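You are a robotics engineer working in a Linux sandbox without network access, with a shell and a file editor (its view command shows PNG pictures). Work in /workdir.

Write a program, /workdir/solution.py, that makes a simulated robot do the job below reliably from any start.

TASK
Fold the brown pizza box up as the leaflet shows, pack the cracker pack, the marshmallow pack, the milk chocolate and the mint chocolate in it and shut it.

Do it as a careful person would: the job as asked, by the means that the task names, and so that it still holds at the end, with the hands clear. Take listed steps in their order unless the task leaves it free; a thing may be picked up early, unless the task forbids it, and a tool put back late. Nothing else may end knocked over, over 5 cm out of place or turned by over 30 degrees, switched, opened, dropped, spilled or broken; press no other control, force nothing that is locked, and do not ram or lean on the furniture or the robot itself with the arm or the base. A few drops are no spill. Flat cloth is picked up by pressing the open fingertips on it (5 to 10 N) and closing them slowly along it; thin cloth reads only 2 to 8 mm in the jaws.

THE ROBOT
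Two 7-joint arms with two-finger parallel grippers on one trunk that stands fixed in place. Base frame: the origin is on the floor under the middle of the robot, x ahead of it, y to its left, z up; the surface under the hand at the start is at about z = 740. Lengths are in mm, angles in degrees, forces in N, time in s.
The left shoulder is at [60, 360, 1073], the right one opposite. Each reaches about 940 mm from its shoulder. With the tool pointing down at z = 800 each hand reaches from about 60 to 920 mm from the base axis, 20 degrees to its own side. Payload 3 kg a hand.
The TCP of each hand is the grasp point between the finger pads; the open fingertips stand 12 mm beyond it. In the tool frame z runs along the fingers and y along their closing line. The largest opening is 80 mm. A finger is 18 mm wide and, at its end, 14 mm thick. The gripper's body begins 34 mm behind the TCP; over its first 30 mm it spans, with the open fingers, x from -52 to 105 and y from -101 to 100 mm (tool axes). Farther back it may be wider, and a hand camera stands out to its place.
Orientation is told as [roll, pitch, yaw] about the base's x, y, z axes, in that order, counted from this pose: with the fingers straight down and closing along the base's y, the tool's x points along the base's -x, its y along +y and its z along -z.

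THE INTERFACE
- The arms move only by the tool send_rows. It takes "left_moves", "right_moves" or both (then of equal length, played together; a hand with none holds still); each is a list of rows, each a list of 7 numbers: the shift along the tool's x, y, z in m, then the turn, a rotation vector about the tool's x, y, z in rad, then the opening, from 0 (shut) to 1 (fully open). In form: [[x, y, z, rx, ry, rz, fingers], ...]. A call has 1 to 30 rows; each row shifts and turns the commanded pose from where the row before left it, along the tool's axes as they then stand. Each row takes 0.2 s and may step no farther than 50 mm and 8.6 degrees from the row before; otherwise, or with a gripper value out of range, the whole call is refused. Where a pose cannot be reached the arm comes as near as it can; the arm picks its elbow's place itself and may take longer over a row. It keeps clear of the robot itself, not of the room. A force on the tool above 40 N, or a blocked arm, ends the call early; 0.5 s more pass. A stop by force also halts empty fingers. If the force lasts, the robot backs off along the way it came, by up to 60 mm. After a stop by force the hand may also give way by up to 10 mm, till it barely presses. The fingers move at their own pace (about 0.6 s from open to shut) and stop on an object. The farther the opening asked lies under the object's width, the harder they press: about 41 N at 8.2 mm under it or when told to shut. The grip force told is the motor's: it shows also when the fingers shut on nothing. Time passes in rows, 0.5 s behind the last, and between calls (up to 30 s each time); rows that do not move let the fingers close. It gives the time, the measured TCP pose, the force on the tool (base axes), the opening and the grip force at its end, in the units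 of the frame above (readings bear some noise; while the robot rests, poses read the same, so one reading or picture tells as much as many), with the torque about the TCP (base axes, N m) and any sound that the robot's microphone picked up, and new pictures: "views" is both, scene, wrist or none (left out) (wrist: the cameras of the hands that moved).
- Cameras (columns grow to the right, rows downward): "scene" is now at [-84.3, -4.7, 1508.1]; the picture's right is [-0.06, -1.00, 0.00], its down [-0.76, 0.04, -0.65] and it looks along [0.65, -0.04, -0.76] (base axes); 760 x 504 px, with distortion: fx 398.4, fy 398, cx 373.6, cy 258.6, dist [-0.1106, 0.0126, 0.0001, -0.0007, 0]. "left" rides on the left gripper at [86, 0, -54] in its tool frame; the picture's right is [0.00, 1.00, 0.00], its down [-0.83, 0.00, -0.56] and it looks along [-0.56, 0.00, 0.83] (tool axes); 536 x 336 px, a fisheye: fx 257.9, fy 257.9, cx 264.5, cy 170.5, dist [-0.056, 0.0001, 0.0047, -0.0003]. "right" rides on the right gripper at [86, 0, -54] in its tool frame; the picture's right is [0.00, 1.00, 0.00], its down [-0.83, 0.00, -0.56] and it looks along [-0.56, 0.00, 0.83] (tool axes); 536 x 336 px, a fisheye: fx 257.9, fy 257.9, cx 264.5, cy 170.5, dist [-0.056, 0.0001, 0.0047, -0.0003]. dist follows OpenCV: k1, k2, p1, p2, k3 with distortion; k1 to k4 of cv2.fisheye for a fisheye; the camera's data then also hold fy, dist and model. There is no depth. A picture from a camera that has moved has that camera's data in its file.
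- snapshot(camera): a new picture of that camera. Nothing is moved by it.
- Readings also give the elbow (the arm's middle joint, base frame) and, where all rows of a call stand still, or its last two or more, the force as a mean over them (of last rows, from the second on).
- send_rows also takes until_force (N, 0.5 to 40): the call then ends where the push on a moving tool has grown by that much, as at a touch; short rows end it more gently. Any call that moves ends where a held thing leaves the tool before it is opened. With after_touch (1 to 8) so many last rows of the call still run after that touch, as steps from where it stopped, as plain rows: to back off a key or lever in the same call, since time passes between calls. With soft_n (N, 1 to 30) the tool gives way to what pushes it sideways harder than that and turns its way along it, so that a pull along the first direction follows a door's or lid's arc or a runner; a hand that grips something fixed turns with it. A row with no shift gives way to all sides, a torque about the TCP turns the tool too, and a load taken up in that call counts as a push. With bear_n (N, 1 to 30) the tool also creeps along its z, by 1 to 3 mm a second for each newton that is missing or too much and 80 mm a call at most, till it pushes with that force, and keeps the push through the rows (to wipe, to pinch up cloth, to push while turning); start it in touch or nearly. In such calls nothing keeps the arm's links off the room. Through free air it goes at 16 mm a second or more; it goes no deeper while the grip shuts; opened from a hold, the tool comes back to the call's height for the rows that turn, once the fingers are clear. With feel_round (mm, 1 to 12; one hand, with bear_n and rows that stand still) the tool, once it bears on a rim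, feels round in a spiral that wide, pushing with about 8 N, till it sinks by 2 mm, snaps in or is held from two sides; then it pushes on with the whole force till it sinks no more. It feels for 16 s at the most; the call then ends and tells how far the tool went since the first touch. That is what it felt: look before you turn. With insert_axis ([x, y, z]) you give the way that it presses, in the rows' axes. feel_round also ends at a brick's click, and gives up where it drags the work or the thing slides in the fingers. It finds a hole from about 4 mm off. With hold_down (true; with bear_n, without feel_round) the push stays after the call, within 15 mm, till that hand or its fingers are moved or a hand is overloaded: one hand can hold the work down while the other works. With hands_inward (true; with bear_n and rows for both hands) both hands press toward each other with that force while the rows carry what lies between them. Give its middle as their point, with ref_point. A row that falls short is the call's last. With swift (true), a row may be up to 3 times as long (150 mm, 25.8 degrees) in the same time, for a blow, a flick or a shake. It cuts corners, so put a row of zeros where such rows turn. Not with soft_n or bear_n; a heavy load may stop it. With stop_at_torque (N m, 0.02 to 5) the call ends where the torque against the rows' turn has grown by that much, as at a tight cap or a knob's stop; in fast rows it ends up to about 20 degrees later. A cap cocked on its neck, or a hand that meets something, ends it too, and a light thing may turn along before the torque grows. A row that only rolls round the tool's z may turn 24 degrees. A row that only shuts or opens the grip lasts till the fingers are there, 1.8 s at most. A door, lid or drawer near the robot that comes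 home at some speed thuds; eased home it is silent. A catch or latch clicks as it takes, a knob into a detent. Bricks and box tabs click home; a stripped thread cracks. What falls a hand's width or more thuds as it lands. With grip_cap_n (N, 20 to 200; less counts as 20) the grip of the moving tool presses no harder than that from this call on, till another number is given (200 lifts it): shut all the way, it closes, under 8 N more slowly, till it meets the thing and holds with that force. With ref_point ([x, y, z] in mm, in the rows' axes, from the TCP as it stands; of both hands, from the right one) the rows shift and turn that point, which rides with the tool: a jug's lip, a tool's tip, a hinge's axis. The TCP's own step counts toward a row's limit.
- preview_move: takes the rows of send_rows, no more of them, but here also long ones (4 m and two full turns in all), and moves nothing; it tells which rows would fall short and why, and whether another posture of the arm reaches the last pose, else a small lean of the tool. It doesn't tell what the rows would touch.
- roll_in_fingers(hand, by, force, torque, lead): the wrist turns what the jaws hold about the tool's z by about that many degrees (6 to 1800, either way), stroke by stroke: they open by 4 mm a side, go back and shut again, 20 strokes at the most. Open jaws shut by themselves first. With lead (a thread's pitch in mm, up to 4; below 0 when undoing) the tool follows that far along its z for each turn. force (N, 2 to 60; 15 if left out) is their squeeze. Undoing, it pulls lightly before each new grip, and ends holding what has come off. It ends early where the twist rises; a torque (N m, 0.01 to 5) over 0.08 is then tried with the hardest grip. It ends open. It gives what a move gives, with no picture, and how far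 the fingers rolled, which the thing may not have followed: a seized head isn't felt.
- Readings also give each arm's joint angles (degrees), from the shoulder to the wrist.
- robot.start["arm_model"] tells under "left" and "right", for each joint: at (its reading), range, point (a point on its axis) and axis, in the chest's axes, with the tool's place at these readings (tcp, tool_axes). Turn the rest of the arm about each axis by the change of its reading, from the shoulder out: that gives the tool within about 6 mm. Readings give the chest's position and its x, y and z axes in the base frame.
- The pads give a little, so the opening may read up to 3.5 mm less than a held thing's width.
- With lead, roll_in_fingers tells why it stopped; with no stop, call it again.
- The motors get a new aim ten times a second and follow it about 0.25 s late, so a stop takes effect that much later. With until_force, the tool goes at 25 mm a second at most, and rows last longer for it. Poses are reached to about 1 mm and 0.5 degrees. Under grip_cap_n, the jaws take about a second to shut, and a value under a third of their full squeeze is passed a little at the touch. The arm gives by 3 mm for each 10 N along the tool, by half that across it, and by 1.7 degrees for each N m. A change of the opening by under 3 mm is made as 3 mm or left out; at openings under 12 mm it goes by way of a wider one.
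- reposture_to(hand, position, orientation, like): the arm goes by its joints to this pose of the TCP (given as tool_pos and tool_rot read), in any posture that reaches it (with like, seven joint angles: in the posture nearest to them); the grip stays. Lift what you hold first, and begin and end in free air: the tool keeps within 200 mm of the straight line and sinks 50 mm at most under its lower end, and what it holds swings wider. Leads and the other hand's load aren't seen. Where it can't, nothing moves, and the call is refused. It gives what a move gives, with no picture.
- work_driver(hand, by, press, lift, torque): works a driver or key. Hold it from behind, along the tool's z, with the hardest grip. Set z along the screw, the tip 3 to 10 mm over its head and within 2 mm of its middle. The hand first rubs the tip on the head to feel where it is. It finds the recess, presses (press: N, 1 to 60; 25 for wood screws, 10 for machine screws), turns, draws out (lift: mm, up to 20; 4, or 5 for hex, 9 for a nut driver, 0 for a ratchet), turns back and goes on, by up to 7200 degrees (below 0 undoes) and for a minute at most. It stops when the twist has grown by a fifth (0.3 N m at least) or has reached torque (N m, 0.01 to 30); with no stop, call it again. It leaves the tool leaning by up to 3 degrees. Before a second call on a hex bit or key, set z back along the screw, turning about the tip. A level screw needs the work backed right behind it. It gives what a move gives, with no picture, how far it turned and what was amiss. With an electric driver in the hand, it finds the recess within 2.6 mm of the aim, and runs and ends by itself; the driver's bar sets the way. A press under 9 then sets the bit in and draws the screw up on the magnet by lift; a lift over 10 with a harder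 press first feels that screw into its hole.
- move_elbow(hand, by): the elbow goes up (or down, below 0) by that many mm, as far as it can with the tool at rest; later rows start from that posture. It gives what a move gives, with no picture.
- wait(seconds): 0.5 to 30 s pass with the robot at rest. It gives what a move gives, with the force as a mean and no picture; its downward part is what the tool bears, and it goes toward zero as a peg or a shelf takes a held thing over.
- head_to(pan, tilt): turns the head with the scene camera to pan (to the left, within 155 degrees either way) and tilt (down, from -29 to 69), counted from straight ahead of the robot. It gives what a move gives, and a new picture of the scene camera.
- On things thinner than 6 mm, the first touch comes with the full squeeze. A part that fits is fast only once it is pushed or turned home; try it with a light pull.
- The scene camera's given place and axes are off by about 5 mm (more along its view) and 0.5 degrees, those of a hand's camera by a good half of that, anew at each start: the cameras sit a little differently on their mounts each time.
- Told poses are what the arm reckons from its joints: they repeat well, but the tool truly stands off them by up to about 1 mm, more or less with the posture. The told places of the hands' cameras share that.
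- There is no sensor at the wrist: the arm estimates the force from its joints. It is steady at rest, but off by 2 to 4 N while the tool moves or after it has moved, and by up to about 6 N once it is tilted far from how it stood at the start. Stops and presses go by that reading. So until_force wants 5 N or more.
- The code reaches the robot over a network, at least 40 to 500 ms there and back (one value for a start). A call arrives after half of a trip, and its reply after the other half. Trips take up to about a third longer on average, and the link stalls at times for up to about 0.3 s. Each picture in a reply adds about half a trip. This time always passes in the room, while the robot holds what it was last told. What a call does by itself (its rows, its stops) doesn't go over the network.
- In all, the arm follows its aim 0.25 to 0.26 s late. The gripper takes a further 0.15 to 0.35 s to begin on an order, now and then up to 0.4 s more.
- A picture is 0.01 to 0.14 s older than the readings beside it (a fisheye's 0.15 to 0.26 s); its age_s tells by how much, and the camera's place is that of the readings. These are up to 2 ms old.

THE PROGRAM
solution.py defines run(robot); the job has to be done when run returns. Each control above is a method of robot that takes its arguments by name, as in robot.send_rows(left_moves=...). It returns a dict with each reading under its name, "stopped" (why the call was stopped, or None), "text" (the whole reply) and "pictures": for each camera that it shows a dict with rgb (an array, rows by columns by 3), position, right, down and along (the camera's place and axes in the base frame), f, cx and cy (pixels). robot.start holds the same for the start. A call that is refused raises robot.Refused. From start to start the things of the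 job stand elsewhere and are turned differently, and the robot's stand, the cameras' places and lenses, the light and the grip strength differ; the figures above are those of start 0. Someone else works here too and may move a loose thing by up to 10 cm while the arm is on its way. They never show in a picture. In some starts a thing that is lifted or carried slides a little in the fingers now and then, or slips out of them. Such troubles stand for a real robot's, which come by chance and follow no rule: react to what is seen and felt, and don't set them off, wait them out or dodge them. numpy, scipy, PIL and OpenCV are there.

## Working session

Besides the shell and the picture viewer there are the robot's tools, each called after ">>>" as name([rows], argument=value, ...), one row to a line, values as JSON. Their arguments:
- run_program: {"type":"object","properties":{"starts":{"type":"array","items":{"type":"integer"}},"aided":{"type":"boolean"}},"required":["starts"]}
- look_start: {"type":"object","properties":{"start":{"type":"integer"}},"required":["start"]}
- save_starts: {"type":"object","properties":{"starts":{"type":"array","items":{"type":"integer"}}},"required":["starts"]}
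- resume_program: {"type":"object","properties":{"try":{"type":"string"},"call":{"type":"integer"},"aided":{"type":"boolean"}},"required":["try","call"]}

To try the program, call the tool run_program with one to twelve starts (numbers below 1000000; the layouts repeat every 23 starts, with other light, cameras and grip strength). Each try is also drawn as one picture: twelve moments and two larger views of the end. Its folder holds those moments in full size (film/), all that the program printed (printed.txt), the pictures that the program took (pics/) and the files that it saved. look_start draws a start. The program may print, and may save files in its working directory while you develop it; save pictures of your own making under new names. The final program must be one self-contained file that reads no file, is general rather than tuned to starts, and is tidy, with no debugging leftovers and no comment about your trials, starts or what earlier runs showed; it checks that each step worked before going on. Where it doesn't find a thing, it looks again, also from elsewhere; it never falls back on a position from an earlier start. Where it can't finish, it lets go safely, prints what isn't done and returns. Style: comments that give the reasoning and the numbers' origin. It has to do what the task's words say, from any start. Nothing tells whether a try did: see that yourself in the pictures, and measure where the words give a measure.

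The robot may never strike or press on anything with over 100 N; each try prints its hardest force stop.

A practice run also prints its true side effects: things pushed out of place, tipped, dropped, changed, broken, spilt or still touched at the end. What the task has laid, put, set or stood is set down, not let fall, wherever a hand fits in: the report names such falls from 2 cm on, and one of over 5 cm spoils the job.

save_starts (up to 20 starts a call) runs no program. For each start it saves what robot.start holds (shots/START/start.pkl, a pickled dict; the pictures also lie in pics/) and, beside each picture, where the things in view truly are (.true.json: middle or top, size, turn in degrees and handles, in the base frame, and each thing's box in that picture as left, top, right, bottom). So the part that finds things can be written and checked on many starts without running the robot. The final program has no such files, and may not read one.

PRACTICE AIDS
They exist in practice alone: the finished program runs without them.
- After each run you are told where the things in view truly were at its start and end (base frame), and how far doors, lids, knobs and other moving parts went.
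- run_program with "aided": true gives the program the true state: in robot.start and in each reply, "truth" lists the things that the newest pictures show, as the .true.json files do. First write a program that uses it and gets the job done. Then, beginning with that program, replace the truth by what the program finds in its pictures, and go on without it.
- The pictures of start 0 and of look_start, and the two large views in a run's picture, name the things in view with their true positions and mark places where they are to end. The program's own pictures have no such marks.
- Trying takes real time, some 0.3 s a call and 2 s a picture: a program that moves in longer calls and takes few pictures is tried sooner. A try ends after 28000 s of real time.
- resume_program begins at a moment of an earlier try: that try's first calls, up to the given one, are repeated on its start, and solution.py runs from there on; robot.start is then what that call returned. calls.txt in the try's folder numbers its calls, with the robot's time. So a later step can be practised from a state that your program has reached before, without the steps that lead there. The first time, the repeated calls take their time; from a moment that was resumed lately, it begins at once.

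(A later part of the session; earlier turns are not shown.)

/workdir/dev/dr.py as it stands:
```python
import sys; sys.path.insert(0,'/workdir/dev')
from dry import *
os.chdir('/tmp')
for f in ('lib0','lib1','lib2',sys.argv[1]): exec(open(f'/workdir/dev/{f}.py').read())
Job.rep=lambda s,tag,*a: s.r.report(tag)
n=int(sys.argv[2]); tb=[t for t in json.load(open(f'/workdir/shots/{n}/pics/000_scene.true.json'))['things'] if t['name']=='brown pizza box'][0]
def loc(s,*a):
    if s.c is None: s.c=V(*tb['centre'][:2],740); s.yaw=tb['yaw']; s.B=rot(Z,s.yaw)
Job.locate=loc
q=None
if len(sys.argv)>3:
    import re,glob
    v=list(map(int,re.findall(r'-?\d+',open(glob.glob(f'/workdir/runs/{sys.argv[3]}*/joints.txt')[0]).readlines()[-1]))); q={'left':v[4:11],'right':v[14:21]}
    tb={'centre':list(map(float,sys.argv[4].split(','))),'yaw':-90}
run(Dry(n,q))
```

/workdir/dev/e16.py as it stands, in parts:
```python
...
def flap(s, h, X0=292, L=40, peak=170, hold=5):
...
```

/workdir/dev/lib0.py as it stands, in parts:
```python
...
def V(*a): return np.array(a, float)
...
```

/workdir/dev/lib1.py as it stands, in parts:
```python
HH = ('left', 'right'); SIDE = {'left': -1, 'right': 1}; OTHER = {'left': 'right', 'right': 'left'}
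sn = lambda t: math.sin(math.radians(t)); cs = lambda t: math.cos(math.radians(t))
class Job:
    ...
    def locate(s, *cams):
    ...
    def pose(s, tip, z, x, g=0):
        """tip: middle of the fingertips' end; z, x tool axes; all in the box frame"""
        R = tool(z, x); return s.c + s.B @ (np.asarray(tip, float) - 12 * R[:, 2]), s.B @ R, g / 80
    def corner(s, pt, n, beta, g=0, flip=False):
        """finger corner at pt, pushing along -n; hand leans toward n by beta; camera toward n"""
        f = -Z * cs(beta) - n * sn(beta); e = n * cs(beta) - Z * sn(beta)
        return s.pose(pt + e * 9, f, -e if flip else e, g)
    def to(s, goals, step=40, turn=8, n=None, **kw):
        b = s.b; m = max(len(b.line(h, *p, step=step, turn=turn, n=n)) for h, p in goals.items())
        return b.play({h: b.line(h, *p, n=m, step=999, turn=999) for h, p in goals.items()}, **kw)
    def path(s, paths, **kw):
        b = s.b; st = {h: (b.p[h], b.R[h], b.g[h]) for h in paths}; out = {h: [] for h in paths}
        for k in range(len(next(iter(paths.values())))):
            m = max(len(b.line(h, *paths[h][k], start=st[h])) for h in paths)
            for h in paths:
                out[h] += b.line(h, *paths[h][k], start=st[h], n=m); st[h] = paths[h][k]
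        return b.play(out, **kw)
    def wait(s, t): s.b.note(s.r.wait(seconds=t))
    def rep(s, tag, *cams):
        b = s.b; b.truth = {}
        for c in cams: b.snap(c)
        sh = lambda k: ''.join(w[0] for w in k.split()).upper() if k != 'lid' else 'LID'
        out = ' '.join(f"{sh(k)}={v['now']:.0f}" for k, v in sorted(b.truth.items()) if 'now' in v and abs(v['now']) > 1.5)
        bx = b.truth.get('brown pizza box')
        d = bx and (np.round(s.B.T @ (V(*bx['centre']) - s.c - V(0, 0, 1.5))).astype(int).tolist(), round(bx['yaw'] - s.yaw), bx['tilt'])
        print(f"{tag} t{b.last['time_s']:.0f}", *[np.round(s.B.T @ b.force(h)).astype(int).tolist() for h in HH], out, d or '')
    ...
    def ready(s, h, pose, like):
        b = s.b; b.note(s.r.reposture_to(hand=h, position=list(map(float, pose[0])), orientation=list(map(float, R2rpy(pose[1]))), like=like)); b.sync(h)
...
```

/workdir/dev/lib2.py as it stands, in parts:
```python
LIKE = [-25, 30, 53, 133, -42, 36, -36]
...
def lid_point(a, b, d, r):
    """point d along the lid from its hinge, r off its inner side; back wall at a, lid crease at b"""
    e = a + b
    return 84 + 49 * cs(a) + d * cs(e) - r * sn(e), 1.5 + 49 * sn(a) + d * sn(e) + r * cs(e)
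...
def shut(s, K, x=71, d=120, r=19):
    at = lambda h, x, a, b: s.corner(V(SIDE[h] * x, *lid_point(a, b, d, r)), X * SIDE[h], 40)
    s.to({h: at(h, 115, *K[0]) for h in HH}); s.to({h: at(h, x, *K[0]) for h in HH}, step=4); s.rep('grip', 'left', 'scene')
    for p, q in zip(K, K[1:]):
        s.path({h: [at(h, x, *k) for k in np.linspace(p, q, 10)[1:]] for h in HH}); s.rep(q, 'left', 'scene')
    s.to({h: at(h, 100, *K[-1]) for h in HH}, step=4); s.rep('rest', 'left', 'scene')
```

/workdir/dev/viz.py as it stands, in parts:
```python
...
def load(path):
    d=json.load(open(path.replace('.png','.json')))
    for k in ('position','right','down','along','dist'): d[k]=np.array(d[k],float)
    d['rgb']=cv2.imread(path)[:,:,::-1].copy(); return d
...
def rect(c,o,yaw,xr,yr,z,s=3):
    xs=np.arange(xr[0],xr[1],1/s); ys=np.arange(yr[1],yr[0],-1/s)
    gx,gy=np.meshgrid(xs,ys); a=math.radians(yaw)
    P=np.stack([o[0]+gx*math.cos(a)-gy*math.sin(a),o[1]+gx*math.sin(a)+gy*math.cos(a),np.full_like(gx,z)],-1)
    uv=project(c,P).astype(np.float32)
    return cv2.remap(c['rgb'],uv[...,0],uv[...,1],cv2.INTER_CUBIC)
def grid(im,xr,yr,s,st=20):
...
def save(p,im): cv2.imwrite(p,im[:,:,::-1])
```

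>>> resume_program(try="033_start17", call=296, aided=true)

```text
start 17: the program ran to its end; ended at 446 s after 47 calls; force stops 0; side effects: none; picture: runs/034_start17/film.png
truly, at the start (base frame, mm): brown pizza box middle [447.0, -141.0, 741.0], turned -92.0 degrees; cracker pack middle [753.0, 64.0, 751.0], turned 23.0 degrees; brown pizza box inside top [449.0, -141.0, 743.0], turned -92.0 degrees; marshmallow pack middle [484.0, 157.0, 752.0], turned -56.0 degrees; milk chocolate middle [607.0, 43.0, 748.0], turned -151.0 degrees; mint chocolate middle [442.0, 52.0, 748.0], turned -12.0 degrees; brown pizza box right side middle [443.0, -244.0, 741.0], turned to 0.0 degrees (shut 90.0, open 0.0); brown pizza box right back ear middle [550.0, -248.0, 741.0], turned to 0.0 degrees (shut 90.0, open 0.0); brown pizza box back wall middle [555.0, -145.0, 741.0], turned to -0.0 degrees (shut 90.0, open 0.0); brown pizza box right front ear middle [333.0, -239.0, 741.0], turned to -0.0 degrees (shut 90.0, open 0.0); brown pizza box front wall middle [339.0, -136.0, 741.0], turned to -0.0 degrees (shut 90.0, open 0.0); brown pizza box right lid wing middle [657.0, -243.0, 741.0], turned to 0.0 degrees (shut 90.0, open 0.0); brown pizza box wall top middle [311.0, -135.0, 741.0], turned to -0.0 degrees (shut 90.0, open 0.0); brown pizza box left side middle [451.0, -38.0, 741.0], turned to 0.0 degrees (shut 90.0, open 0.0); brown pizza box lid middle [658.0, -150.0, 741.0], turned to 0.0 degrees (shut 90.0, open 0.0); brown pizza box inner wall middle [285.0, -134.0, 741.0], turned to -0.0 degrees (shut 90.0, open 0.0)
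truly, at the end (base frame, mm): brown pizza box middle [464.0, -92.0, 741.0], turned -90.0 degrees; cracker pack middle [505.0, -95.0, 754.0], turned -90.0 degrees; brown pizza box inside top [466.0, -92.0, 743.0], turned -90.0 degrees; marshmallow pack middle [437.0, -94.0, 755.0], turned 1.0 degrees; milk chocolate middle [505.0, -95.0, 773.0], turned 91.0 degrees; mint chocolate middle [444.0, 8.0, 748.0], turned -7.0 degrees; brown pizza box right side middle [465.0, -172.0, 766.0], turned to 89.0 degrees (shut 90.0, open 0.0); brown pizza box left side middle [464.0, -13.0, 766.0], turned to 89.1 degrees (shut 90.0, open 0.0); brown pizza box wall top middle [383.0, -93.0, 790.0], turned to 85.0 degrees (shut 90.0, open 0.0); brown pizza box inner wall middle [387.0, -93.0, 766.0], turned to 94.1 degrees (shut 90.0, open 0.0); brown pizza box front wall middle [380.0, -93.0, 766.0], turned to 89.4 degrees (shut 90.0, open 0.0); brown pizza box left back ear middle [546.0, -40.0, 766.0], turned to 87.4 degrees (shut 90.0, open 0.0); brown pizza box right back ear middle [548.0, -145.0, 766.0], turned to 84.0 degrees (shut 90.0, open 0.0); brown pizza box back wall middle [571.0, -92.0, 750.0], turned to 21.0 degrees (shut 90.0, open 0.0); brown pizza box right lid wing middle [635.0, -178.0, 831.0], turned to 49.3 degrees (shut 90.0, open 0.0); brown pizza box left lid wing middle [646.0, 2.0, 821.0], turned to -6.0 degrees (shut 90.0, open 0.0)
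truly, parts that move: brown pizza box right side turns from 90 (shut) to 0 (open) degrees: 0 at the start, 0 to 89.1 on the way, 89 at the end; brown pizza box right back ear turns from 90 (shut) to 0 (open) degrees: 0 at the start, 0 to 84 on the way, 84 at the end; brown pizza box back wall turns from 90 (shut) to 0 (open) degrees: -0 at the start, -0.1 to 68.1 on the way, 21 at the end; brown pizza box right front ear turns from 90 (shut) to 0 (open) degrees: -0 at the start, -0 to -0 on the way, -0 at the end; brown pizza box front wall turns from 90 (shut) to 0 (open) degrees: -0 at the start, -0 to 90.5 on the way, 89.4 at the end; brown pizza box right lid wing turns from 90 (shut) to 0 (open) degrees: 0 at the start, 0 to 93.9 on the way, 49.3 at the end; brown pizza box wall top turns from 90 (shut) to 0 (open) degrees: -0 at the start, -0 to 86.2 on the way, 85 at the end; brown pizza box left side turns from 90 (shut) to 0 (open) degrees: 0 at the start, 0 to 89.2 on the way, 89.1 at the end
[463.7 -95.  740. ] -89.28679304263386
(40, 14) t407 [-3, -5, 1] [1, 3, 2] FW=90 LBE=87 LFE=90 LLW=56 LS=89 LID=25 LF=94 RLW=50 RS=89 WT=85 ([0, -1, 0], 0, 0)
(88, 15) t410 [-3, -3, 1] [0, 1, 0] FW=90 LBE=88 LFE=90 LLW=56 LS=89 LID=42 LF=94 RLW=50 RS=89 WT=86 ([0, 1, 0], 0, 0)
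(92, 50) t413 [0, -2, 4] [-1, 0, 0] BW=68 FW=90 LBE=88 LFE=90 LLW=-27 LS=89 LID=75 LF=94 RLW=49 RS=89 WT=86 ([3, -1, 0], -2, 1)
rest t419 [-2, -1, 2] [1, -1, -1] FW=90 IW=95 LFE=90 LLW=-6 LS=89 LID=30 LF=94 RLW=49 RS=89 WT=86 ([1, 1, 0], -1, 0)
free t422 [0, -1, 1] [1, 0, -2] FW=89 IW=94 LBE=87 LFE=90 LLW=-6 LS=89 LID=30 LF=94 RLW=49 WT=85 ([-3, 0, 0], -1, 0)
[463.3 -92.3 740. ] -89.64668589069161
grip t432 [-1, -2, 1] [2, 1, -2] BW=21 LBE=87 LLW=-6 LS=89 LID=30 LF=94 RBE=84 RLW=49 RS=89 WT=85 ([0, 1, 0], 0, 0)
(84, 42) t435 [-1, 0, 1] [0, 0, -3] BW=21 FW=89 IW=94 LBE=87 LLW=-6 LS=89 RBE=84 RLW=49 RS=89 WT=85 ([0, 1, 0], 0, 0)
(86, 55) t438 [-1, -1, 0] [1, 1, -3] BW=21 FW=89 IW=94 LBE=87 LLW=-6 LS=89 RBE=84 RLW=49 RS=89 WT=85 ([0, 1, 0], 0, 0)
(86, 66) t441 [-1, -1, 0] [2, 1, -1] BW=21 FW=89 IW=94 LBE=87 LLW=-6 LS=89 RBE=84 RLW=49 RS=89 WT=85 ([0, 1, 0], 0, 0)
(86, 78) t444 [-2, 0, 0] [1, 0, -2] BW=21 FW=89 IW=94 LBE=87 LLW=-6 LS=89 RBE=84 RLW=49 RS=89 WT=85 ([0, 1, 0], 0, 0)
rest t446 [0, -1, 1] [1, 0, -2] BW=21 FW=89 IW=94 LBE=87 LLW=-6 LS=89 RBE=84 RLW=49 RS=89 WT=85 ([0, 1, 0], 0, 0)
```

```bash
cd /workdir
awk '$2>390 && $2<394' runs/033_start17/calls.txt
cat > dev/e19.py <<'E'
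def run(robot):
    s = Job(robot); s.locate('left', 'scene'); b = s.b; print(s.c, s.yaw); h = 'right'
    f = -Z * cs(45) + X * sn(45)
    held = lambda up, g: s.pose(V(-45, -80.5, 35) - f * up, f, -X, g)
    b.g['left'] = 0; b.g['right'] = 0
    def pinch(a, b, f, g=0, r=18):
        u = V(0, cs(a + b + f), sn(a + b + f))
        return s.pose(V(0, *lid_point(a, b, 159, 0)) + r * u, -u, X, g)
    s.to({h: pinch(0, 0, 97)})
    for p, q in (((0, 0, 97), (45, 0, 70)), ((45, 0, 70), (93, 0, 62)), ((93, 0, 62), (65, 45, 55)), ((65, 45, 55), (50, 20, 90))):
        s.path({h: [pinch(*k) for k in np.linspace(p, q, 12)[1:]]})
        if q[0] > 90: s.wait(3)
        s.rep(q, h, 'scene', 'left')
    s.to({h: pinch(50, 20, 90, 30)}, n=2); s.to({h: pinch(50, 20, 90, 30, 70)}); s.rep('rest', h, 'scene')
    s.to({'left': held(0, 30)}, n=2); s.to({'left': held(80, 30)}); s.rep('free', 'left', 'scene')
    s.path({h: [s.pose(V(150, 10, 230), V(0, 1, -1), X), s.corner(V(170, 100, 170), X, 40)]})
    s.locate('left', 'right', 'scene'); print(s.c, s.yaw)
    s.to({'left': s.corner(V(-170, 0, 170), -X, 40)}); s.rep('ready', 'left', 'right')
    shut(s, [(50, 20), (82, 42), (86, 55), (86, 66), (86, 78)])
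E
cat dev/lib0.py dev/lib1.py dev/lib2.py dev/e19.py > solution.py
sed -i 's/readlines()\[-1\]/readlines()[int(sys.argv[5]) if len(sys.argv)>5 else -1]/' dev/dr.py; grep -n '^392' runs/033_start17/joints.txt; L=$(grep -n '^392' runs/033_start17/joints.txt | head -1 | cut -d: -f1);  python3 dev/dr.py e19 17 033 465,-100 $((L-1)) | cut -c1-170
```

```text
286 390.8 s send_rows
287 392.1 s send_rows
288 392.2 s snapshot
91:392 [385, -50, 783] [-14, 57, 52, 144, -5, -23, -70] [752, -98, 772] [-1, 60, 29, 80, -40, 44, -49]
[ 465. -100.  740.] -90
(45, 0, 70)    t   4 gap  132 (9, 8, [[383, -53, 786], [683, -100, 916]]) err 0 lim 10l6 [-14, 57, 52, 144, -5, -23, -70] [-3, 29, 26, 112, -52, 26, -28]
(93, 0, 62)    t  10 gap   51 (10, 9, [[383, -53, 786], [511, -100, 962]]) err 0 lim 10l6 [-14, 57, 52, 144, -5, -23, -70] [16, 0, 20, 146, -125, 40, 59]
(65, 45, 55)   t  13 gap   26 (10, 9, [[383, -53, 786], [486, -100, 943]]) err 0 lim 10l6 [-14, 57, 52, 144, -5, -23, -70] [20, 2, 23, 152, -129, 58, 69]
(50, 20, 90)   t  16 gap   30 (10, 9, [[383, -53, 786], [497, -100, 946]]) err 0 lim 10l6 [-14, 57, 52, 144, -5, -23, -70] [13, 15, 17, 132, -136, 46, 62]
rest           t  19 gap   58 (8, 9, [[383, -53, 786], [582, -100, 948]]) err 0 lim 10l6 [-14, 57, 52, 144, -5, -23, -70] [15, 7, 19, 140, -132, 46, 63]
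free           t  22 gap   61 (8, 8, [[384, -50, 785], [558, -100, 956]]) err 0 lim 11l6 [-33, 48, 62, 155, -9, -15, -68] [15, 7, 19, 140, -132, 46, 63]
[ 465. -100.  740.] -90
ready          t  27 gap  119 (10, 9, [[385, 10, 840], [540, -130, 961]]) err 118 lim 0r6 [-60, 42, 80, 150, -11, 11, -67] [-14, 38, 3, 97, -138, -33, 52]
grip           t  32 gap  148 (17, 8, [[604, -14, 902], [604, -186, 902]]) err 102 lim 0r6 [-27, 50, 60, 117, -11, 20, -65] [-24, 52, 37, 84, -164, -33, 82]
(82, 42)       t  34 gap  140 (19, 19, [[528, -14, 905], [528, -186, 905]]) err 62 lim 0r5 [-32, 43, 64, 140, -10, 3, -61] [-43, 42, 51, 119, -164, -32, 76]
(86, 55)       t  37 gap  143 (17, 19, [[463, -14, 874], [463, -186, 874]]) err 0 lim 0r5 [-28, 44, 60, 143, -10, -3, -61] [-45, 44, 51, 124, -164, -27, 73]
(86, 66)       t  40 gap  143 (17, 19, [[442, -14, 845], [442, -186, 845]]) err 0 lim 0r5 [-25, 45, 57, 143, -10, -7, -62] [-44, 47, 49, 125, -164, -25, 70]
(86, 78)       t  43 gap  143 (17, 19, [[437, -14, 831], [437, -186, 831]]) err 0 lim 0r5 [-21, 48, 53, 143, -11, -10, -63] [-43, 50, 47, 126, -164, -22, 68]
rest           t  45 gap  150 (17, 19, [[432, -11, 809], [432, -189, 809]]) err 0 lim 0r5 [-27, 48, 54, 146, -13, -9, -65] [-47, 49, 46, 126, -164, -24, 65]
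```

```bash
cd /workdir; python3 - <<'E'
s=open('dev/e19.py').read()
s=s.replace("((93, 0, 62), (65, 45, 55)), ((65, 45, 55), (50, 20, 90))","((93, 0, 62), (55, 45, 55)), ((55, 45, 55), (48, 20, 88))").replace("pinch(50, 20, 90","pinch(48, 20, 88")
s=s.replace("    s.path({h: [s.pose(V(150, 10, 230), V(0, 1, -1), X), s.corner(V(170, 100, 170), X, 40)]})\n","    s.to({h: s.pose(V(170, 30, 240), V(0, 1, -0.6), X)}); s.ready(h, s.corner(V(190, 100, 190), X, 40), LIKE)\n")
open('dev/e19.py','w').write(s)
E
cat dev/lib0.py dev/lib1.py dev/lib2.py dev/e19.py > solution.py; python3 dev/dr.py e19 17 033 465,-100 90 | cut -c1-170
```

```text
[ 465. -100.  740.] -90
(45, 0, 70)    t   4 gap  132 (9, 8, [[383, -53, 786], [683, -100, 916]]) err 0 lim 10l6 [-14, 57, 52, 144, -5, -23, -70] [-3, 29, 26, 112, -52, 26, -28]
(93, 0, 62)    t  10 gap   51 (10, 9, [[383, -53, 786], [511, -100, 962]]) err 0 lim 10l6 [-14, 57, 52, 144, -5, -23, -70] [16, 0, 20, 146, -125, 40, 59]
(55, 45, 55)   t  13 gap   47 (10, 9, [[383, -53, 786], [522, -100, 951]]) err 0 lim 10l6 [-14, 57, 52, 144, -5, -23, -70] [16, 3, 19, 144, -127, 41, 60]
(48, 20, 88)   t  16 gap   51 (10, 9, [[383, -53, 786], [531, -100, 952]]) err 0 lim 10l6 [-14, 57, 52, 144, -5, -23, -70] [13, 16, 16, 130, -133, 40, 59]
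rest           t  19 gap   64 (8, 9, [[383, -53, 786], [590, -100, 948]]) err 0 lim 10l6 [-14, 57, 52, 144, -5, -23, -70] [14, 7, 18, 138, -129, 40, 59]
free           t  22 gap   67 (8, 8, [[384, -50, 785], [566, -100, 959]]) err 0 lim 11l6 [-33, 48, 62, 155, -9, -15, -68] [14, 7, 18, 138, -129, 40, 59]
[ 465. -100.  740.] -90
ready          t  28 gap  127 (10, 9, [[385, 10, 840], [550, -134, 964]]) err 0 lim 12r5 [-60, 42, 80, 150, -11, 11, -67] [-86, 61, 82, 134, -30, 45, -74]
grip           t  33 gap  143 (17, 19, [[604, -14, 902], [604, -186, 902]]) err 0 lim 31l4 [-27, 50, 60, 117, -11, 20, -65] [-64, 61, 74, 127, -33, 34, -65]
(82, 42)       t  36 gap  143 (17, 19, [[473, -14, 882], [473, -186, 882]]) err 0 lim 23r4 [-32, 43, 64, 140, -10, 3, -61] [-77, 55, 75, 151, -38, 21, -61]
(86, 55)       t  39 gap  143 (17, 19, [[447, -14, 855], [447, -186, 855]]) err 0 lim 19r4 [-28, 44, 60, 143, -10, -3, -61] [-75, 53, 70, 155, -41, 15, -62]
(86, 66)       t  41 gap  143 (17, 19, [[438, -14, 833], [438, -186, 833]]) err 0 lim 19r4 [-25, 45, 57, 143, -10, -7, -62] [-72, 53, 65, 155, -42, 11, -62]
(86, 78)       t  44 gap  143 (17, 19, [[432, -14, 809], [432, -186, 809]]) err 0 lim 19r4 [-21, 48, 53, 143, -11, -10, -63] [-67, 53, 58, 155, -44, 7, -62]
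rest           t  46 gap  150 (17, 19, [[432, -11, 809], [432, -189, 809]]) err 0 lim 19r4 [-27, 48, 54, 146, -13, -9, -65] [-74, 54, 60, 155, -44, 11, -66]
```

>>> resume_program(try="033_start17", call=288, aided=true)

```text
start 17: the program ran to its end; ended at 441 s after 55 calls; force stops 0; side effects: none; picture: runs/035_start17/film.png
truly, at the start (base frame, mm): brown pizza box middle [447.0, -141.0, 741.0], turned -92.0 degrees; cracker pack middle [753.0, 64.0, 751.0], turned 23.0 degrees; brown pizza box inside top [449.0, -141.0, 743.0], turned -92.0 degrees; marshmallow pack middle [484.0, 157.0, 752.0], turned -56.0 degrees; milk chocolate middle [607.0, 43.0, 748.0], turned -151.0 degrees; mint chocolate middle [442.0, 52.0, 748.0], turned -12.0 degrees; brown pizza box right side middle [443.0, -244.0, 741.0], turned to 0.0 degrees (shut 90.0, open 0.0); brown pizza box right back ear middle [550.0, -248.0, 741.0], turned to 0.0 degrees (shut 90.0, open 0.0); brown pizza box back wall middle [555.0, -145.0, 741.0], turned to -0.0 degrees (shut 90.0, open 0.0); brown pizza box right front ear middle [333.0, -239.0, 741.0], turned to -0.0 degrees (shut 90.0, open 0.0); brown pizza box front wall middle [339.0, -136.0, 741.0], turned to -0.0 degrees (shut 90.0, open 0.0); brown pizza box right lid wing middle [657.0, -243.0, 741.0], turned to 0.0 degrees (shut 90.0, open 0.0); brown pizza box wall top middle [311.0, -135.0, 741.0], turned to -0.0 degrees (shut 90.0, open 0.0); brown pizza box left side middle [451.0, -38.0, 741.0], turned to 0.0 degrees (shut 90.0, open 0.0); brown pizza box lid middle [658.0, -150.0, 741.0], turned to 0.0 degrees (shut 90.0, open 0.0); brown pizza box inner wall middle [285.0, -134.0, 741.0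], turned to -0.0 degrees (shut 90.0, open 0.0)
truly, at the end (base frame, mm): brown pizza box middle [464.0, -97.0, 741.0], turned -89.0 degrees; cracker pack middle [505.0, -98.0, 754.0], turned -89.0 degrees; brown pizza box inside top [466.0, -97.0, 743.0], turned -89.0 degrees; marshmallow pack middle [437.0, -98.0, 755.0], turned 1.0 degrees; milk chocolate middle [505.0, -98.0, 773.0], turned 91.0 degrees; mint chocolate middle [440.0, -97.0, 775.0], turned 1.0 degrees; brown pizza box right side middle [466.0, -176.0, 766.0], turned to 89.0 degrees (shut 90.0, open 0.0); brown pizza box left side middle [463.0, -18.0, 766.0], turned to 89.0 degrees (shut 90.0, open 0.0); brown pizza box wall top middle [383.0, -98.0, 790.0], turned to 85.0 degrees (shut 90.0, open 0.0); brown pizza box inner wall middle [387.0, -98.0, 766.0], turned to 94.1 degrees (shut 90.0, open 0.0); brown pizza box front wall middle [380.0, -98.0, 766.0], turned to 89.4 degrees (shut 90.0, open 0.0); brown pizza box right back ear middle [548.0, -148.0, 766.0], turned to 84.3 degrees (shut 90.0, open 0.0); brown pizza box left back ear middle [545.0, -43.0, 766.0], turned to 87.4 degrees (shut 90.0, open 0.0); brown pizza box back wall middle [568.0, -95.0, 756.0], turned to 36.3 degrees (shut 90.0, open 0.0); brown pizza box right lid wing middle [637.0, -181.0, 838.0], turned to 50.2 degrees (shut 90.0, open 0.0); brown pizza box left lid wing middle [633.0, -9.0, 839.0], turned to 55.6 degrees (shut 90.0, open 0.0)
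truly, parts that move: brown pizza box right side turns from 90 (shut) to 0 (open) degrees: 0 at the start, 0 to 89.1 on the way, 89 at the end; brown pizza box right back ear turns from 90 (shut) to 0 (open) degrees: 0 at the start, 0 to 84.3 on the way, 84.3 at the end; brown pizza box back wall turns from 90 (shut) to 0 (open) degrees: -0 at the start, -0.1 to 36.4 on the way, 36.3 at the end; brown pizza box right front ear turns from 90 (shut) to 0 (open) degrees: -0 at the start, -0 to -0 on the way, -0 at the end; brown pizza box front wall turns from 90 (shut) to 0 (open) degrees: -0 at the start, -0 to 90.5 on the way, 89.4 at the end; brown pizza box right lid wing turns from 90 (shut) to 0 (open) degrees: 0 at the start, 0 to 93.9 on the way, 50.2 at the end; brown pizza box wall top turns from 90 (shut) to 0 (open) degrees: -0 at the start, -0 to 86.2 on the way, 85 at the end; brown pizza box left side turns from 90 (shut) to 0 (open) degrees: 0 at the start, 0 to 89.1 on the way, 89 at the end
[464.7 -99.  740. ] -89.28679304263386
(45, 0, 70) t397 [-1, -1, 1] [1, -1, -2] FW=90 LBE=87 LFE=90 LLW=56 LS=89 LID=12 LF=68 RLW=50 RS=89 WT=86 ([-1, 1, 1], 0, 1)
(93, 0, 62) t404 [-2, -1, 1] [1, 2, -2] FW=90 LBE=89 LFE=90 LLW=56 LS=89 LID=9 LF=60 RLW=50 RS=89 WT=86 ([-1, 1, 1], 0, 1)
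(55, 45, 55) t407 [-2, 0, 1] [1, 1, 6] FW=90 LBE=88 LFE=90 LLW=56 LS=89 LID=28 LF=61 RLW=50 RS=89 WT=86 ([-1, 0, 0], 0, 0)
(48, 20, 88) t410 [-2, 0, 0] [1, -2, -2] FW=90 LBE=87 LFE=90 LLW=56 LS=89 LID=12 LF=90 RLW=50 RS=89 WT=86 ([-1, 1, 0], 0, 0)
rest t412 [-1, 0, 1] [0, 1, 0] BW=36 FW=90 LBE=87 LFE=90 LLW=56 LS=89 LID=9 LF=90 RLW=50 RS=89 WT=86 ([-1, 0, 0], 0, 0)
free t415 [0, -1, 1] [0, 1, -1] FW=89 LBE=87 LFE=90 LLW=56 LS=89 LID=9 LF=90 RBE=84 RLW=50 WT=85 ([-2, -1, 0], 0, 0)
[463.3 -97.  740. ] -89.12754287709797
ready t424 [-1, -1, 2] [-1, 1, -2] IW=94 LBE=87 LLW=56 LS=89 LID=9 LF=90 RBE=84 RLW=50 RS=89 WT=85 ([0, 1, 0], 0, 0)
grip t428 [-1, -1, 1] [1, -1, -1] BW=36 LBE=87 LLW=56 LS=89 LID=9 LF=90 RBE=84 RLW=50 RS=89 WT=85 ([0, 1, 0], 0, 0)
(82, 42) t430 [-1, 1, 2] [1, 0, -2] BW=36 FW=89 IW=94 LBE=87 LLW=56 LS=89 RBE=84 RLW=50 RS=89 WT=85 ([0, 1, 0], 0, 0)
(86, 55) t433 [-2, -1, 1] [0, 1, -2] BW=36 FW=89 IW=94 LBE=87 LLW=56 LS=89 RBE=84 RLW=50 RS=89 WT=85 ([0, 1, 0], 0, 0)
(86, 66) t436 [0, -1, 1] [1, 0, -2] BW=36 FW=89 IW=94 LBE=87 LLW=56 LS=89 RBE=84 RLW=50 RS=89 WT=85 ([0, 1, 0], 0, 0)
(86, 78) t439 [-2, -1, 0] [0, 1, -2] BW=36 FW=89 IW=94 LBE=87 LLW=56 LS=89 RBE=84 RLW=50 RS=89 WT=85 ([0, 1, 0], 0, 0)
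rest t441 [-1, -1, 0] [2, 0, -1] BW=36 FW=89 IW=94 LBE=87 LLW=56 LS=89 RBE=84 RLW=50 RS=89 WT=85 ([0, 1, 0], 0, 0)
```

```bash
cd /workdir; awk '$2>422 && $2<426' runs/035_start17/calls.txt
cat > dev/e20.py <<'E'
def run(robot):
    s = Job(robot); s.locate('left', 'right', 'scene'); b = s.b; print(s.c, s.yaw)
    s.to({h: s.corner(V(SIDE[h] * 170, 200, 150), X * SIDE[h], 40) for h in HH})
    shut(s, [(36, 9), (58, 20), (76, 36), (84, 50), (86, 60), (86, 70), (86, 80)])
E
cat dev/lib0.py dev/lib1.py dev/lib2.py dev/e20.py > solution.py; N=$(awk '$2>422 && $2<425 {n=$1} END {print n}' runs/035_start17/calls.txt); echo $N
```

```text
322 423.5 s send_rows
323 423.6 s snapshot
324 423.7 s snapshot
325 425.1 s send_rows
324
```

>>> resume_program(try="035_start17", call=324, aided=true)

```text
start 17: the program ran to its end; ended at 448 s after 29 calls; force stops 0; side effects: none; picture: runs/036_start17/film.png
truly, at the start (base frame, mm): brown pizza box middle [447.0, -141.0, 741.0], turned -92.0 degrees; cracker pack middle [753.0, 64.0, 751.0], turned 23.0 degrees; brown pizza box inside top [449.0, -141.0, 743.0], turned -92.0 degrees; marshmallow pack middle [484.0, 157.0, 752.0], turned -56.0 degrees; milk chocolate middle [607.0, 43.0, 748.0], turned -151.0 degrees; mint chocolate middle [442.0, 52.0, 748.0], turned -12.0 degrees; brown pizza box right side middle [443.0, -244.0, 741.0], turned to 0.0 degrees (shut 90.0, open 0.0); brown pizza box right back ear middle [550.0, -248.0, 741.0], turned to 0.0 degrees (shut 90.0, open 0.0); brown pizza box back wall middle [555.0, -145.0, 741.0], turned to -0.0 degrees (shut 90.0, open 0.0); brown pizza box right front ear middle [333.0, -239.0, 741.0], turned to -0.0 degrees (shut 90.0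, open 0.0); brown pizza box front wall middle [339.0, -136.0, 741.0], turned to -0.0 degrees (shut 90.0, open 0.0); brown pizza box right lid wing middle [657.0, -243.0, 741.0], turned to 0.0 degrees (shut 90.0, open 0.0); brown pizza box wall top middle [311.0, -135.0, 741.0], turned to -0.0 degrees (shut 90.0, open 0.0); brown pizza box left side middle [451.0, -38.0, 741.0], turned to 0.0 degrees (shut 90.0, open 0.0); brown pizza box lid middle [658.0, -150.0, 741.0], turned to 0.0 degrees (shut 90.0, open 0.0); brown pizza box inner wall middle [285.0, -134.0, 741.0], turned to -0.0 degrees (shut 90.0, open 0.0)
truly, at the end (base frame, mm): brown pizza box middle [442.0, -98.0, 741.0], turned -89.0 degrees; cracker pack middle [470.0, -99.0, 754.0], turned -87.0 degrees; brown pizza box inside top [444.0, -98.0, 743.0], turned -89.0 degrees; marshmallow pack middle [405.0, -101.0, 755.0], turned 3.0 degrees; milk chocolate middle [471.0, -99.0, 773.0], turned 93.0 degrees; mint chocolate middle [409.0, -100.0, 775.0], turned 3.0 degrees; brown pizza box right side middle [444.0, -178.0, 766.0], turned to 89.1 degrees (shut 90.0, open 0.0); brown pizza box left side middle [440.0, -19.0, 766.0], turned to 89.1 degrees (shut 90.0, open 0.0); brown pizza box left back ear middle [523.0, -44.0, 766.0], turned to 87.5 degrees (shut 90.0, open 0.0); brown pizza box right back ear middle [526.0, -149.0, 766.0], turned to 84.7 degrees (shut 90.0, open 0.0); brown pizza box wall top middle [361.0, -100.0, 790.0], turned to 85.0 degrees (shut 90.0, open 0.0); brown pizza box inner wall middle [365.0, -100.0, 766.0], turned to 94.1 degrees (shut 90.0, open 0.0); brown pizza box front wall middle [358.0, -100.0, 766.0], turned to 89.4 degrees (shut 90.0, open 0.0); brown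 pizza box left lid wing middle [576.0, -10.0, 854.0], turned to 56.5 degrees (shut 90.0, open 0.0); brown pizza box right lid wing middle [580.0, -180.0, 854.0], turned to 57.2 degrees (shut 90.0, open 0.0); brown pizza box back wall middle [545.0, -96.0, 756.0], turned to 38.3 degrees (shut 90.0, open 0.0)
truly, parts that move: brown pizza box right side turns from 90 (shut) to 0 (open) degrees: 0 at the start, 0 to 89.2 on the way, 89.1 at the end; brown pizza box right back ear turns from 90 (shut) to 0 (open) degrees: 0 at the start, 0 to 114.9 on the way, 84.7 at the end; brown pizza box back wall turns from 90 (shut) to 0 (open) degrees: -0 at the start, -0 to 52.3 on the way, 38.3 at the end; brown pizza box right front ear turns from 90 (shut) to 0 (open) degrees: -0 at the start, -0 to -0 on the way, -0 at the end; brown pizza box front wall turns from 90 (shut) to 0 (open) degrees: -0 at the start, -0 to 90.3 on the way, 89.4 at the end; brown pizza box right lid wing turns from 90 (shut) to 0 (open) degrees: 0 at the start, 0 to 98.4 on the way, 57.2 at the end; brown pizza box wall top turns from 90 (shut) to 0 (open) degrees: -0 at the start, -0 to 85.7 on the way, 85 at the end; brown pizza box left side turns from 90 (shut) to 0 (open) degrees: 0 at the start, 0 to 89.2 on the way, 89.1 at the end
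[462.5 -97.  740. ] -88.91223615961592
grip t430 [-9, -1, 0] [8, -2, -2] BW=33 LBE=87 LLW=100 LS=89 LID=10 LF=90 RBE=84 RLW=97 RS=89 WT=85 ([0, 2, 0], 0, 0)
(58, 20) t432 [-6, -1, 1] [6, 2, -3] BW=52 LBE=87 LLW=100 LS=89 LID=14 LF=90 RBE=86 RLW=97 RS=89 WT=85 ([1, -18, 0], 0, 0)
(76, 36) t435 [-6, -1, 3] [6, 0, 0] BW=48 LBE=87 LLW=99 LS=89 LID=57 LF=90 RBE=86 RLW=98 RS=89 WT=85 ([1, -18, 0], 0, 0)
(84, 50) t437 [-4, 0, 3] [4, 2, 0] IW=94 LBE=116 LLW=98 LS=89 LID=68 LF=90 RBE=115 RLW=98 RS=89 WT=85 ([1, -20, 0], 0, 0)
(86, 60) t440 [-3, 0, 0] [1, 1, -1] BW=38 FW=89 IW=94 LBE=88 LLW=56 LS=89 RBE=85 RLW=57 RS=89 WT=85 ([1, -21, 0], 0, 0)
(86, 70) t443 [0, 0, 2] [1, 0, 0] BW=38 FW=89 IW=94 LBE=88 LLW=56 LS=89 RBE=85 RLW=57 RS=89 WT=85 ([1, -21, 0], 0, 0)
(86, 80) t445 [0, -2, 1] [1, 0, -1] BW=38 FW=89 IW=94 LBE=88 LLW=56 LS=89 RBE=85 RLW=57 RS=89 WT=85 ([1, -21, 0], 0, 0)
rest t448 [-2, -1, 0] [0, 0, -1] BW=38 FW=89 IW=94 LBE=88 LLW=56 LS=89 RBE=85 RLW=57 RS=89 WT=85 ([1, -21, 0], 0, 0)
```

```bash
cd /workdir; python3 dev/mont.py last 'pics/*left.png' 3 0.9 1:7; ls runs/036_start17/film
```

```text
9 files
00_392s.png
01_414s.png
02_424s.png
03_430s.png
04_432s.png
05_435s.png
06_438s.png
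07_440s.png
08_443s.png
09_445s.png
10_448s.png
11_448s.png
```

View /tmp/a.png

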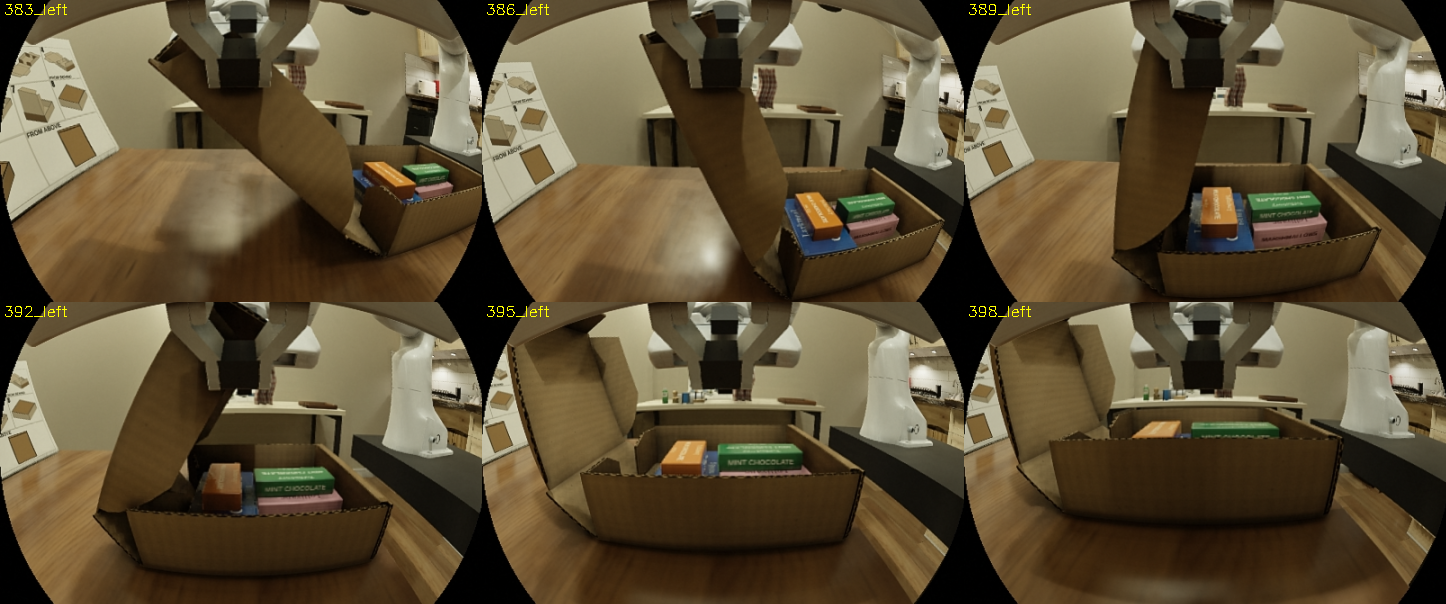

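```bash
cd /workdir; cat dev/viz.py; cat dev/top.py; ls runs/030_start17/pics/*right* runs/031_start17/pics/*left.png runs/004_start17/pics/*.png | head -50
```

```text
import json, numpy as np, cv2, math
from scipy.spatial.transform import Rotation as Rot
def load(path):
    d=json.load(open(path.replace('.png','.json')))
    for k in ('position','right','down','along','dist'): d[k]=np.array(d[k],float)
    d['rgb']=cv2.imread(path)[:,:,::-1].copy(); return d
def project(c,P):
    q=(np.asarray(P,float)-c['position'])@np.array([c['right'],c['down'],c['along']]).T
    k=c['dist']
    if c['model']=='fisheye':
        r=np.hypot(q[...,0],q[...,1])+1e-9; t=np.arctan2(r,q[...,2]); t2=t*t
        s=t*(1+t2*(k[0]+t2*(k[1]+t2*(k[2]+t2*k[3]))))/r
        x,y=q[...,0]*s,q[...,1]*s
    else:
        a,b=q[...,0]/q[...,2],q[...,1]/q[...,2]; r2=a*a+b*b
        s=1+r2*(k[0]+r2*(k[1]+r2*k[4]))
        x=a*s+2*k[2]*a*b+k[3]*(r2+2*a*a); y=b*s+k[2]*(r2+2*b*b)+2*k[3]*a*b
    return np.stack([c['f']*x+c['cx'],c['fy']*y+c['cy']],-1)
def rect(c,o,yaw,xr,yr,z,s=3):
    xs=np.arange(xr[0],xr[1],1/s); ys=np.arange(yr[1],yr[0],-1/s)
    gx,gy=np.meshgrid(xs,ys); a=math.radians(yaw)
    P=np.stack([o[0]+gx*math.cos(a)-gy*math.sin(a),o[1]+gx*math.sin(a)+gy*math.cos(a),np.full_like(gx,z)],-1)
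    uv=project(c,P).astype(np.float32)
    return cv2.remap(c['rgb'],uv[...,0],uv[...,1],cv2.INTER_CUBIC)
def grid(im,xr,yr,s,st=20):
    im=im.copy()
    for x in range(int(math.ceil(xr[0]/st)*st),int(xr[1]),st):
        u=int((x-xr[0])*s); cv2.line(im,(u,0),(u,8),(0,255,255),1); cv2.putText(im,str(x),(u-10,20),0,0.35,(0,255,255))
        for y in range(int(math.ceil(yr[0]/st)*st),int(yr[1]),st):
            v=int((yr[1]-y)*s); cv2.drawMarker(im,(u,v),(0,255,255),cv2.MARKER_CROSS,4)
    for y in range(int(math.ceil(yr[0]/st)*st),int(yr[1]),st):
        v=int((yr[1]-y)*s); cv2.putText(im,str(y),(2,v+4),0,0.35,(0,255,255))
    return im
def save(p,im): cv2.imwrite(p,im[:,:,::-1])
import sys; sys.path.insert(0,'/workdir/dev')
from viz import *
ims=[]
for n in map(int,sys.argv[1:]):
    c=load(f'/workdir/shots/{n}/pics/000_scene.png')
    s=0.36
    im=rect(c,(0,0),-90,(-450,600),(200,1200),740,s).copy()
    for x in range(300,1200,100):
        for y in range(-500,401,100): cv2.drawMarker(im,(int((-y+450)*s),int((1200-x)*s)),(0,255,255) if (y or x!=500) else (255,0,0),0,3 if (y or x!=500) else 9)
    cv2.putText(im,str(n),(3,14),0,0.5,(255,255,0)); ims.append(im)
while len(ims)%4: ims.append(ims[0]*0)
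save('/tmp/a.png',np.vstack([np.hstack(ims[i:i+4]) for i in range(0,len(ims),4)]))
runs/004_start17/pics/000_left.png
runs/004_start17/pics/000_right.png
runs/004_start17/pics/000_scene.png
runs/004_start17/pics/007_left.png
runs/004_start17/pics/008_scene.png
runs/004_start17/pics/011_left.png
runs/004_start17/pics/012_scene.png
runs/004_start17/pics/015_left.png
runs/004_start17/pics/016_scene.png
runs/004_start17/pics/019_left.png
runs/004_start17/pics/020_scene.png
runs/004_start17/pics/024_left.png
runs/004_start17/pics/025_scene.png
runs/031_start17/pics/182_left.png
runs/031_start17/pics/234_left.png
runs/031_start17/pics/237_left.png
runs/031_start17/pics/243_left.png
runs/031_start17/pics/246_left.pngls: cannot access 'runs/030_start17/pics/*right*': No such file or directory
```

```bash
cd /workdir; python3 - <<'E'
import sys,glob; sys.path.insert(0,'dev')
from viz import *
ims=[]
for f,c0,yaw in (('runs/030_start17/pics',(492,-104),-89.3),):
    for p in sorted(glob.glob(f+'/*left.png'))[:6]:
        c=load(p); print(p,c['position'],c['along'])
c=load('runs/031_start17/pics/234_left.png')
best=None
for p in glob.glob('shots/*/pics/000_right.png'):
    c=load(p); t=json.load(open(p.replace('.png','.true.json')))['things']
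    d={x['name']:x for x in t}
    if 'brown pizza box' in d and 'brown pizza box lid' in d:
        l=d['brown pizza box lid']; q=np.array(l['centre'])-c['position']
        sc=np.linalg.norm(q)/max(0.1,(q@c['along'])/np.linalg.norm(q))
        if best is None or sc<best[0]: best=(sc,p,d)
print(best[:2]); d=best[2]; c=load(best[1]); b=d['brown pizza box']
im=rect(c,b['centre'],b['yaw'],(-140,140),(70,345),743,3.5); save('/tmp/a.png',grid(im,(-140,140),(70,345),3.5))
E
```

```text
runs/030_start17/pics/171_left.png [429.2 -16.6 905.3] [ 3.000e-04 -5.658e-01 -8.245e-01]
runs/030_start17/pics/176_left.png [411.5 -18.  858.5] [ 0.0132 -0.561  -0.8277]
runs/030_start17/pics/178_left.png [410.1 -18.8 907.4] [ 0.0089 -0.5598 -0.8285]
runs/030_start17/pics/188_left.png [720.6 100.5 838.4] [ 0.0114 -0.4723 -0.8815]
runs/030_start17/pics/190_left.png [714.9  77.5 847.5] [ 0.0066 -0.4731 -0.881 ]
runs/030_start17/pics/197_left.png [720.2 105.3 829. ] [ 0.015  -0.5651 -0.8249]
(np.float64(337.5870316411133), 'shots/12/pics/000_right.png')
```

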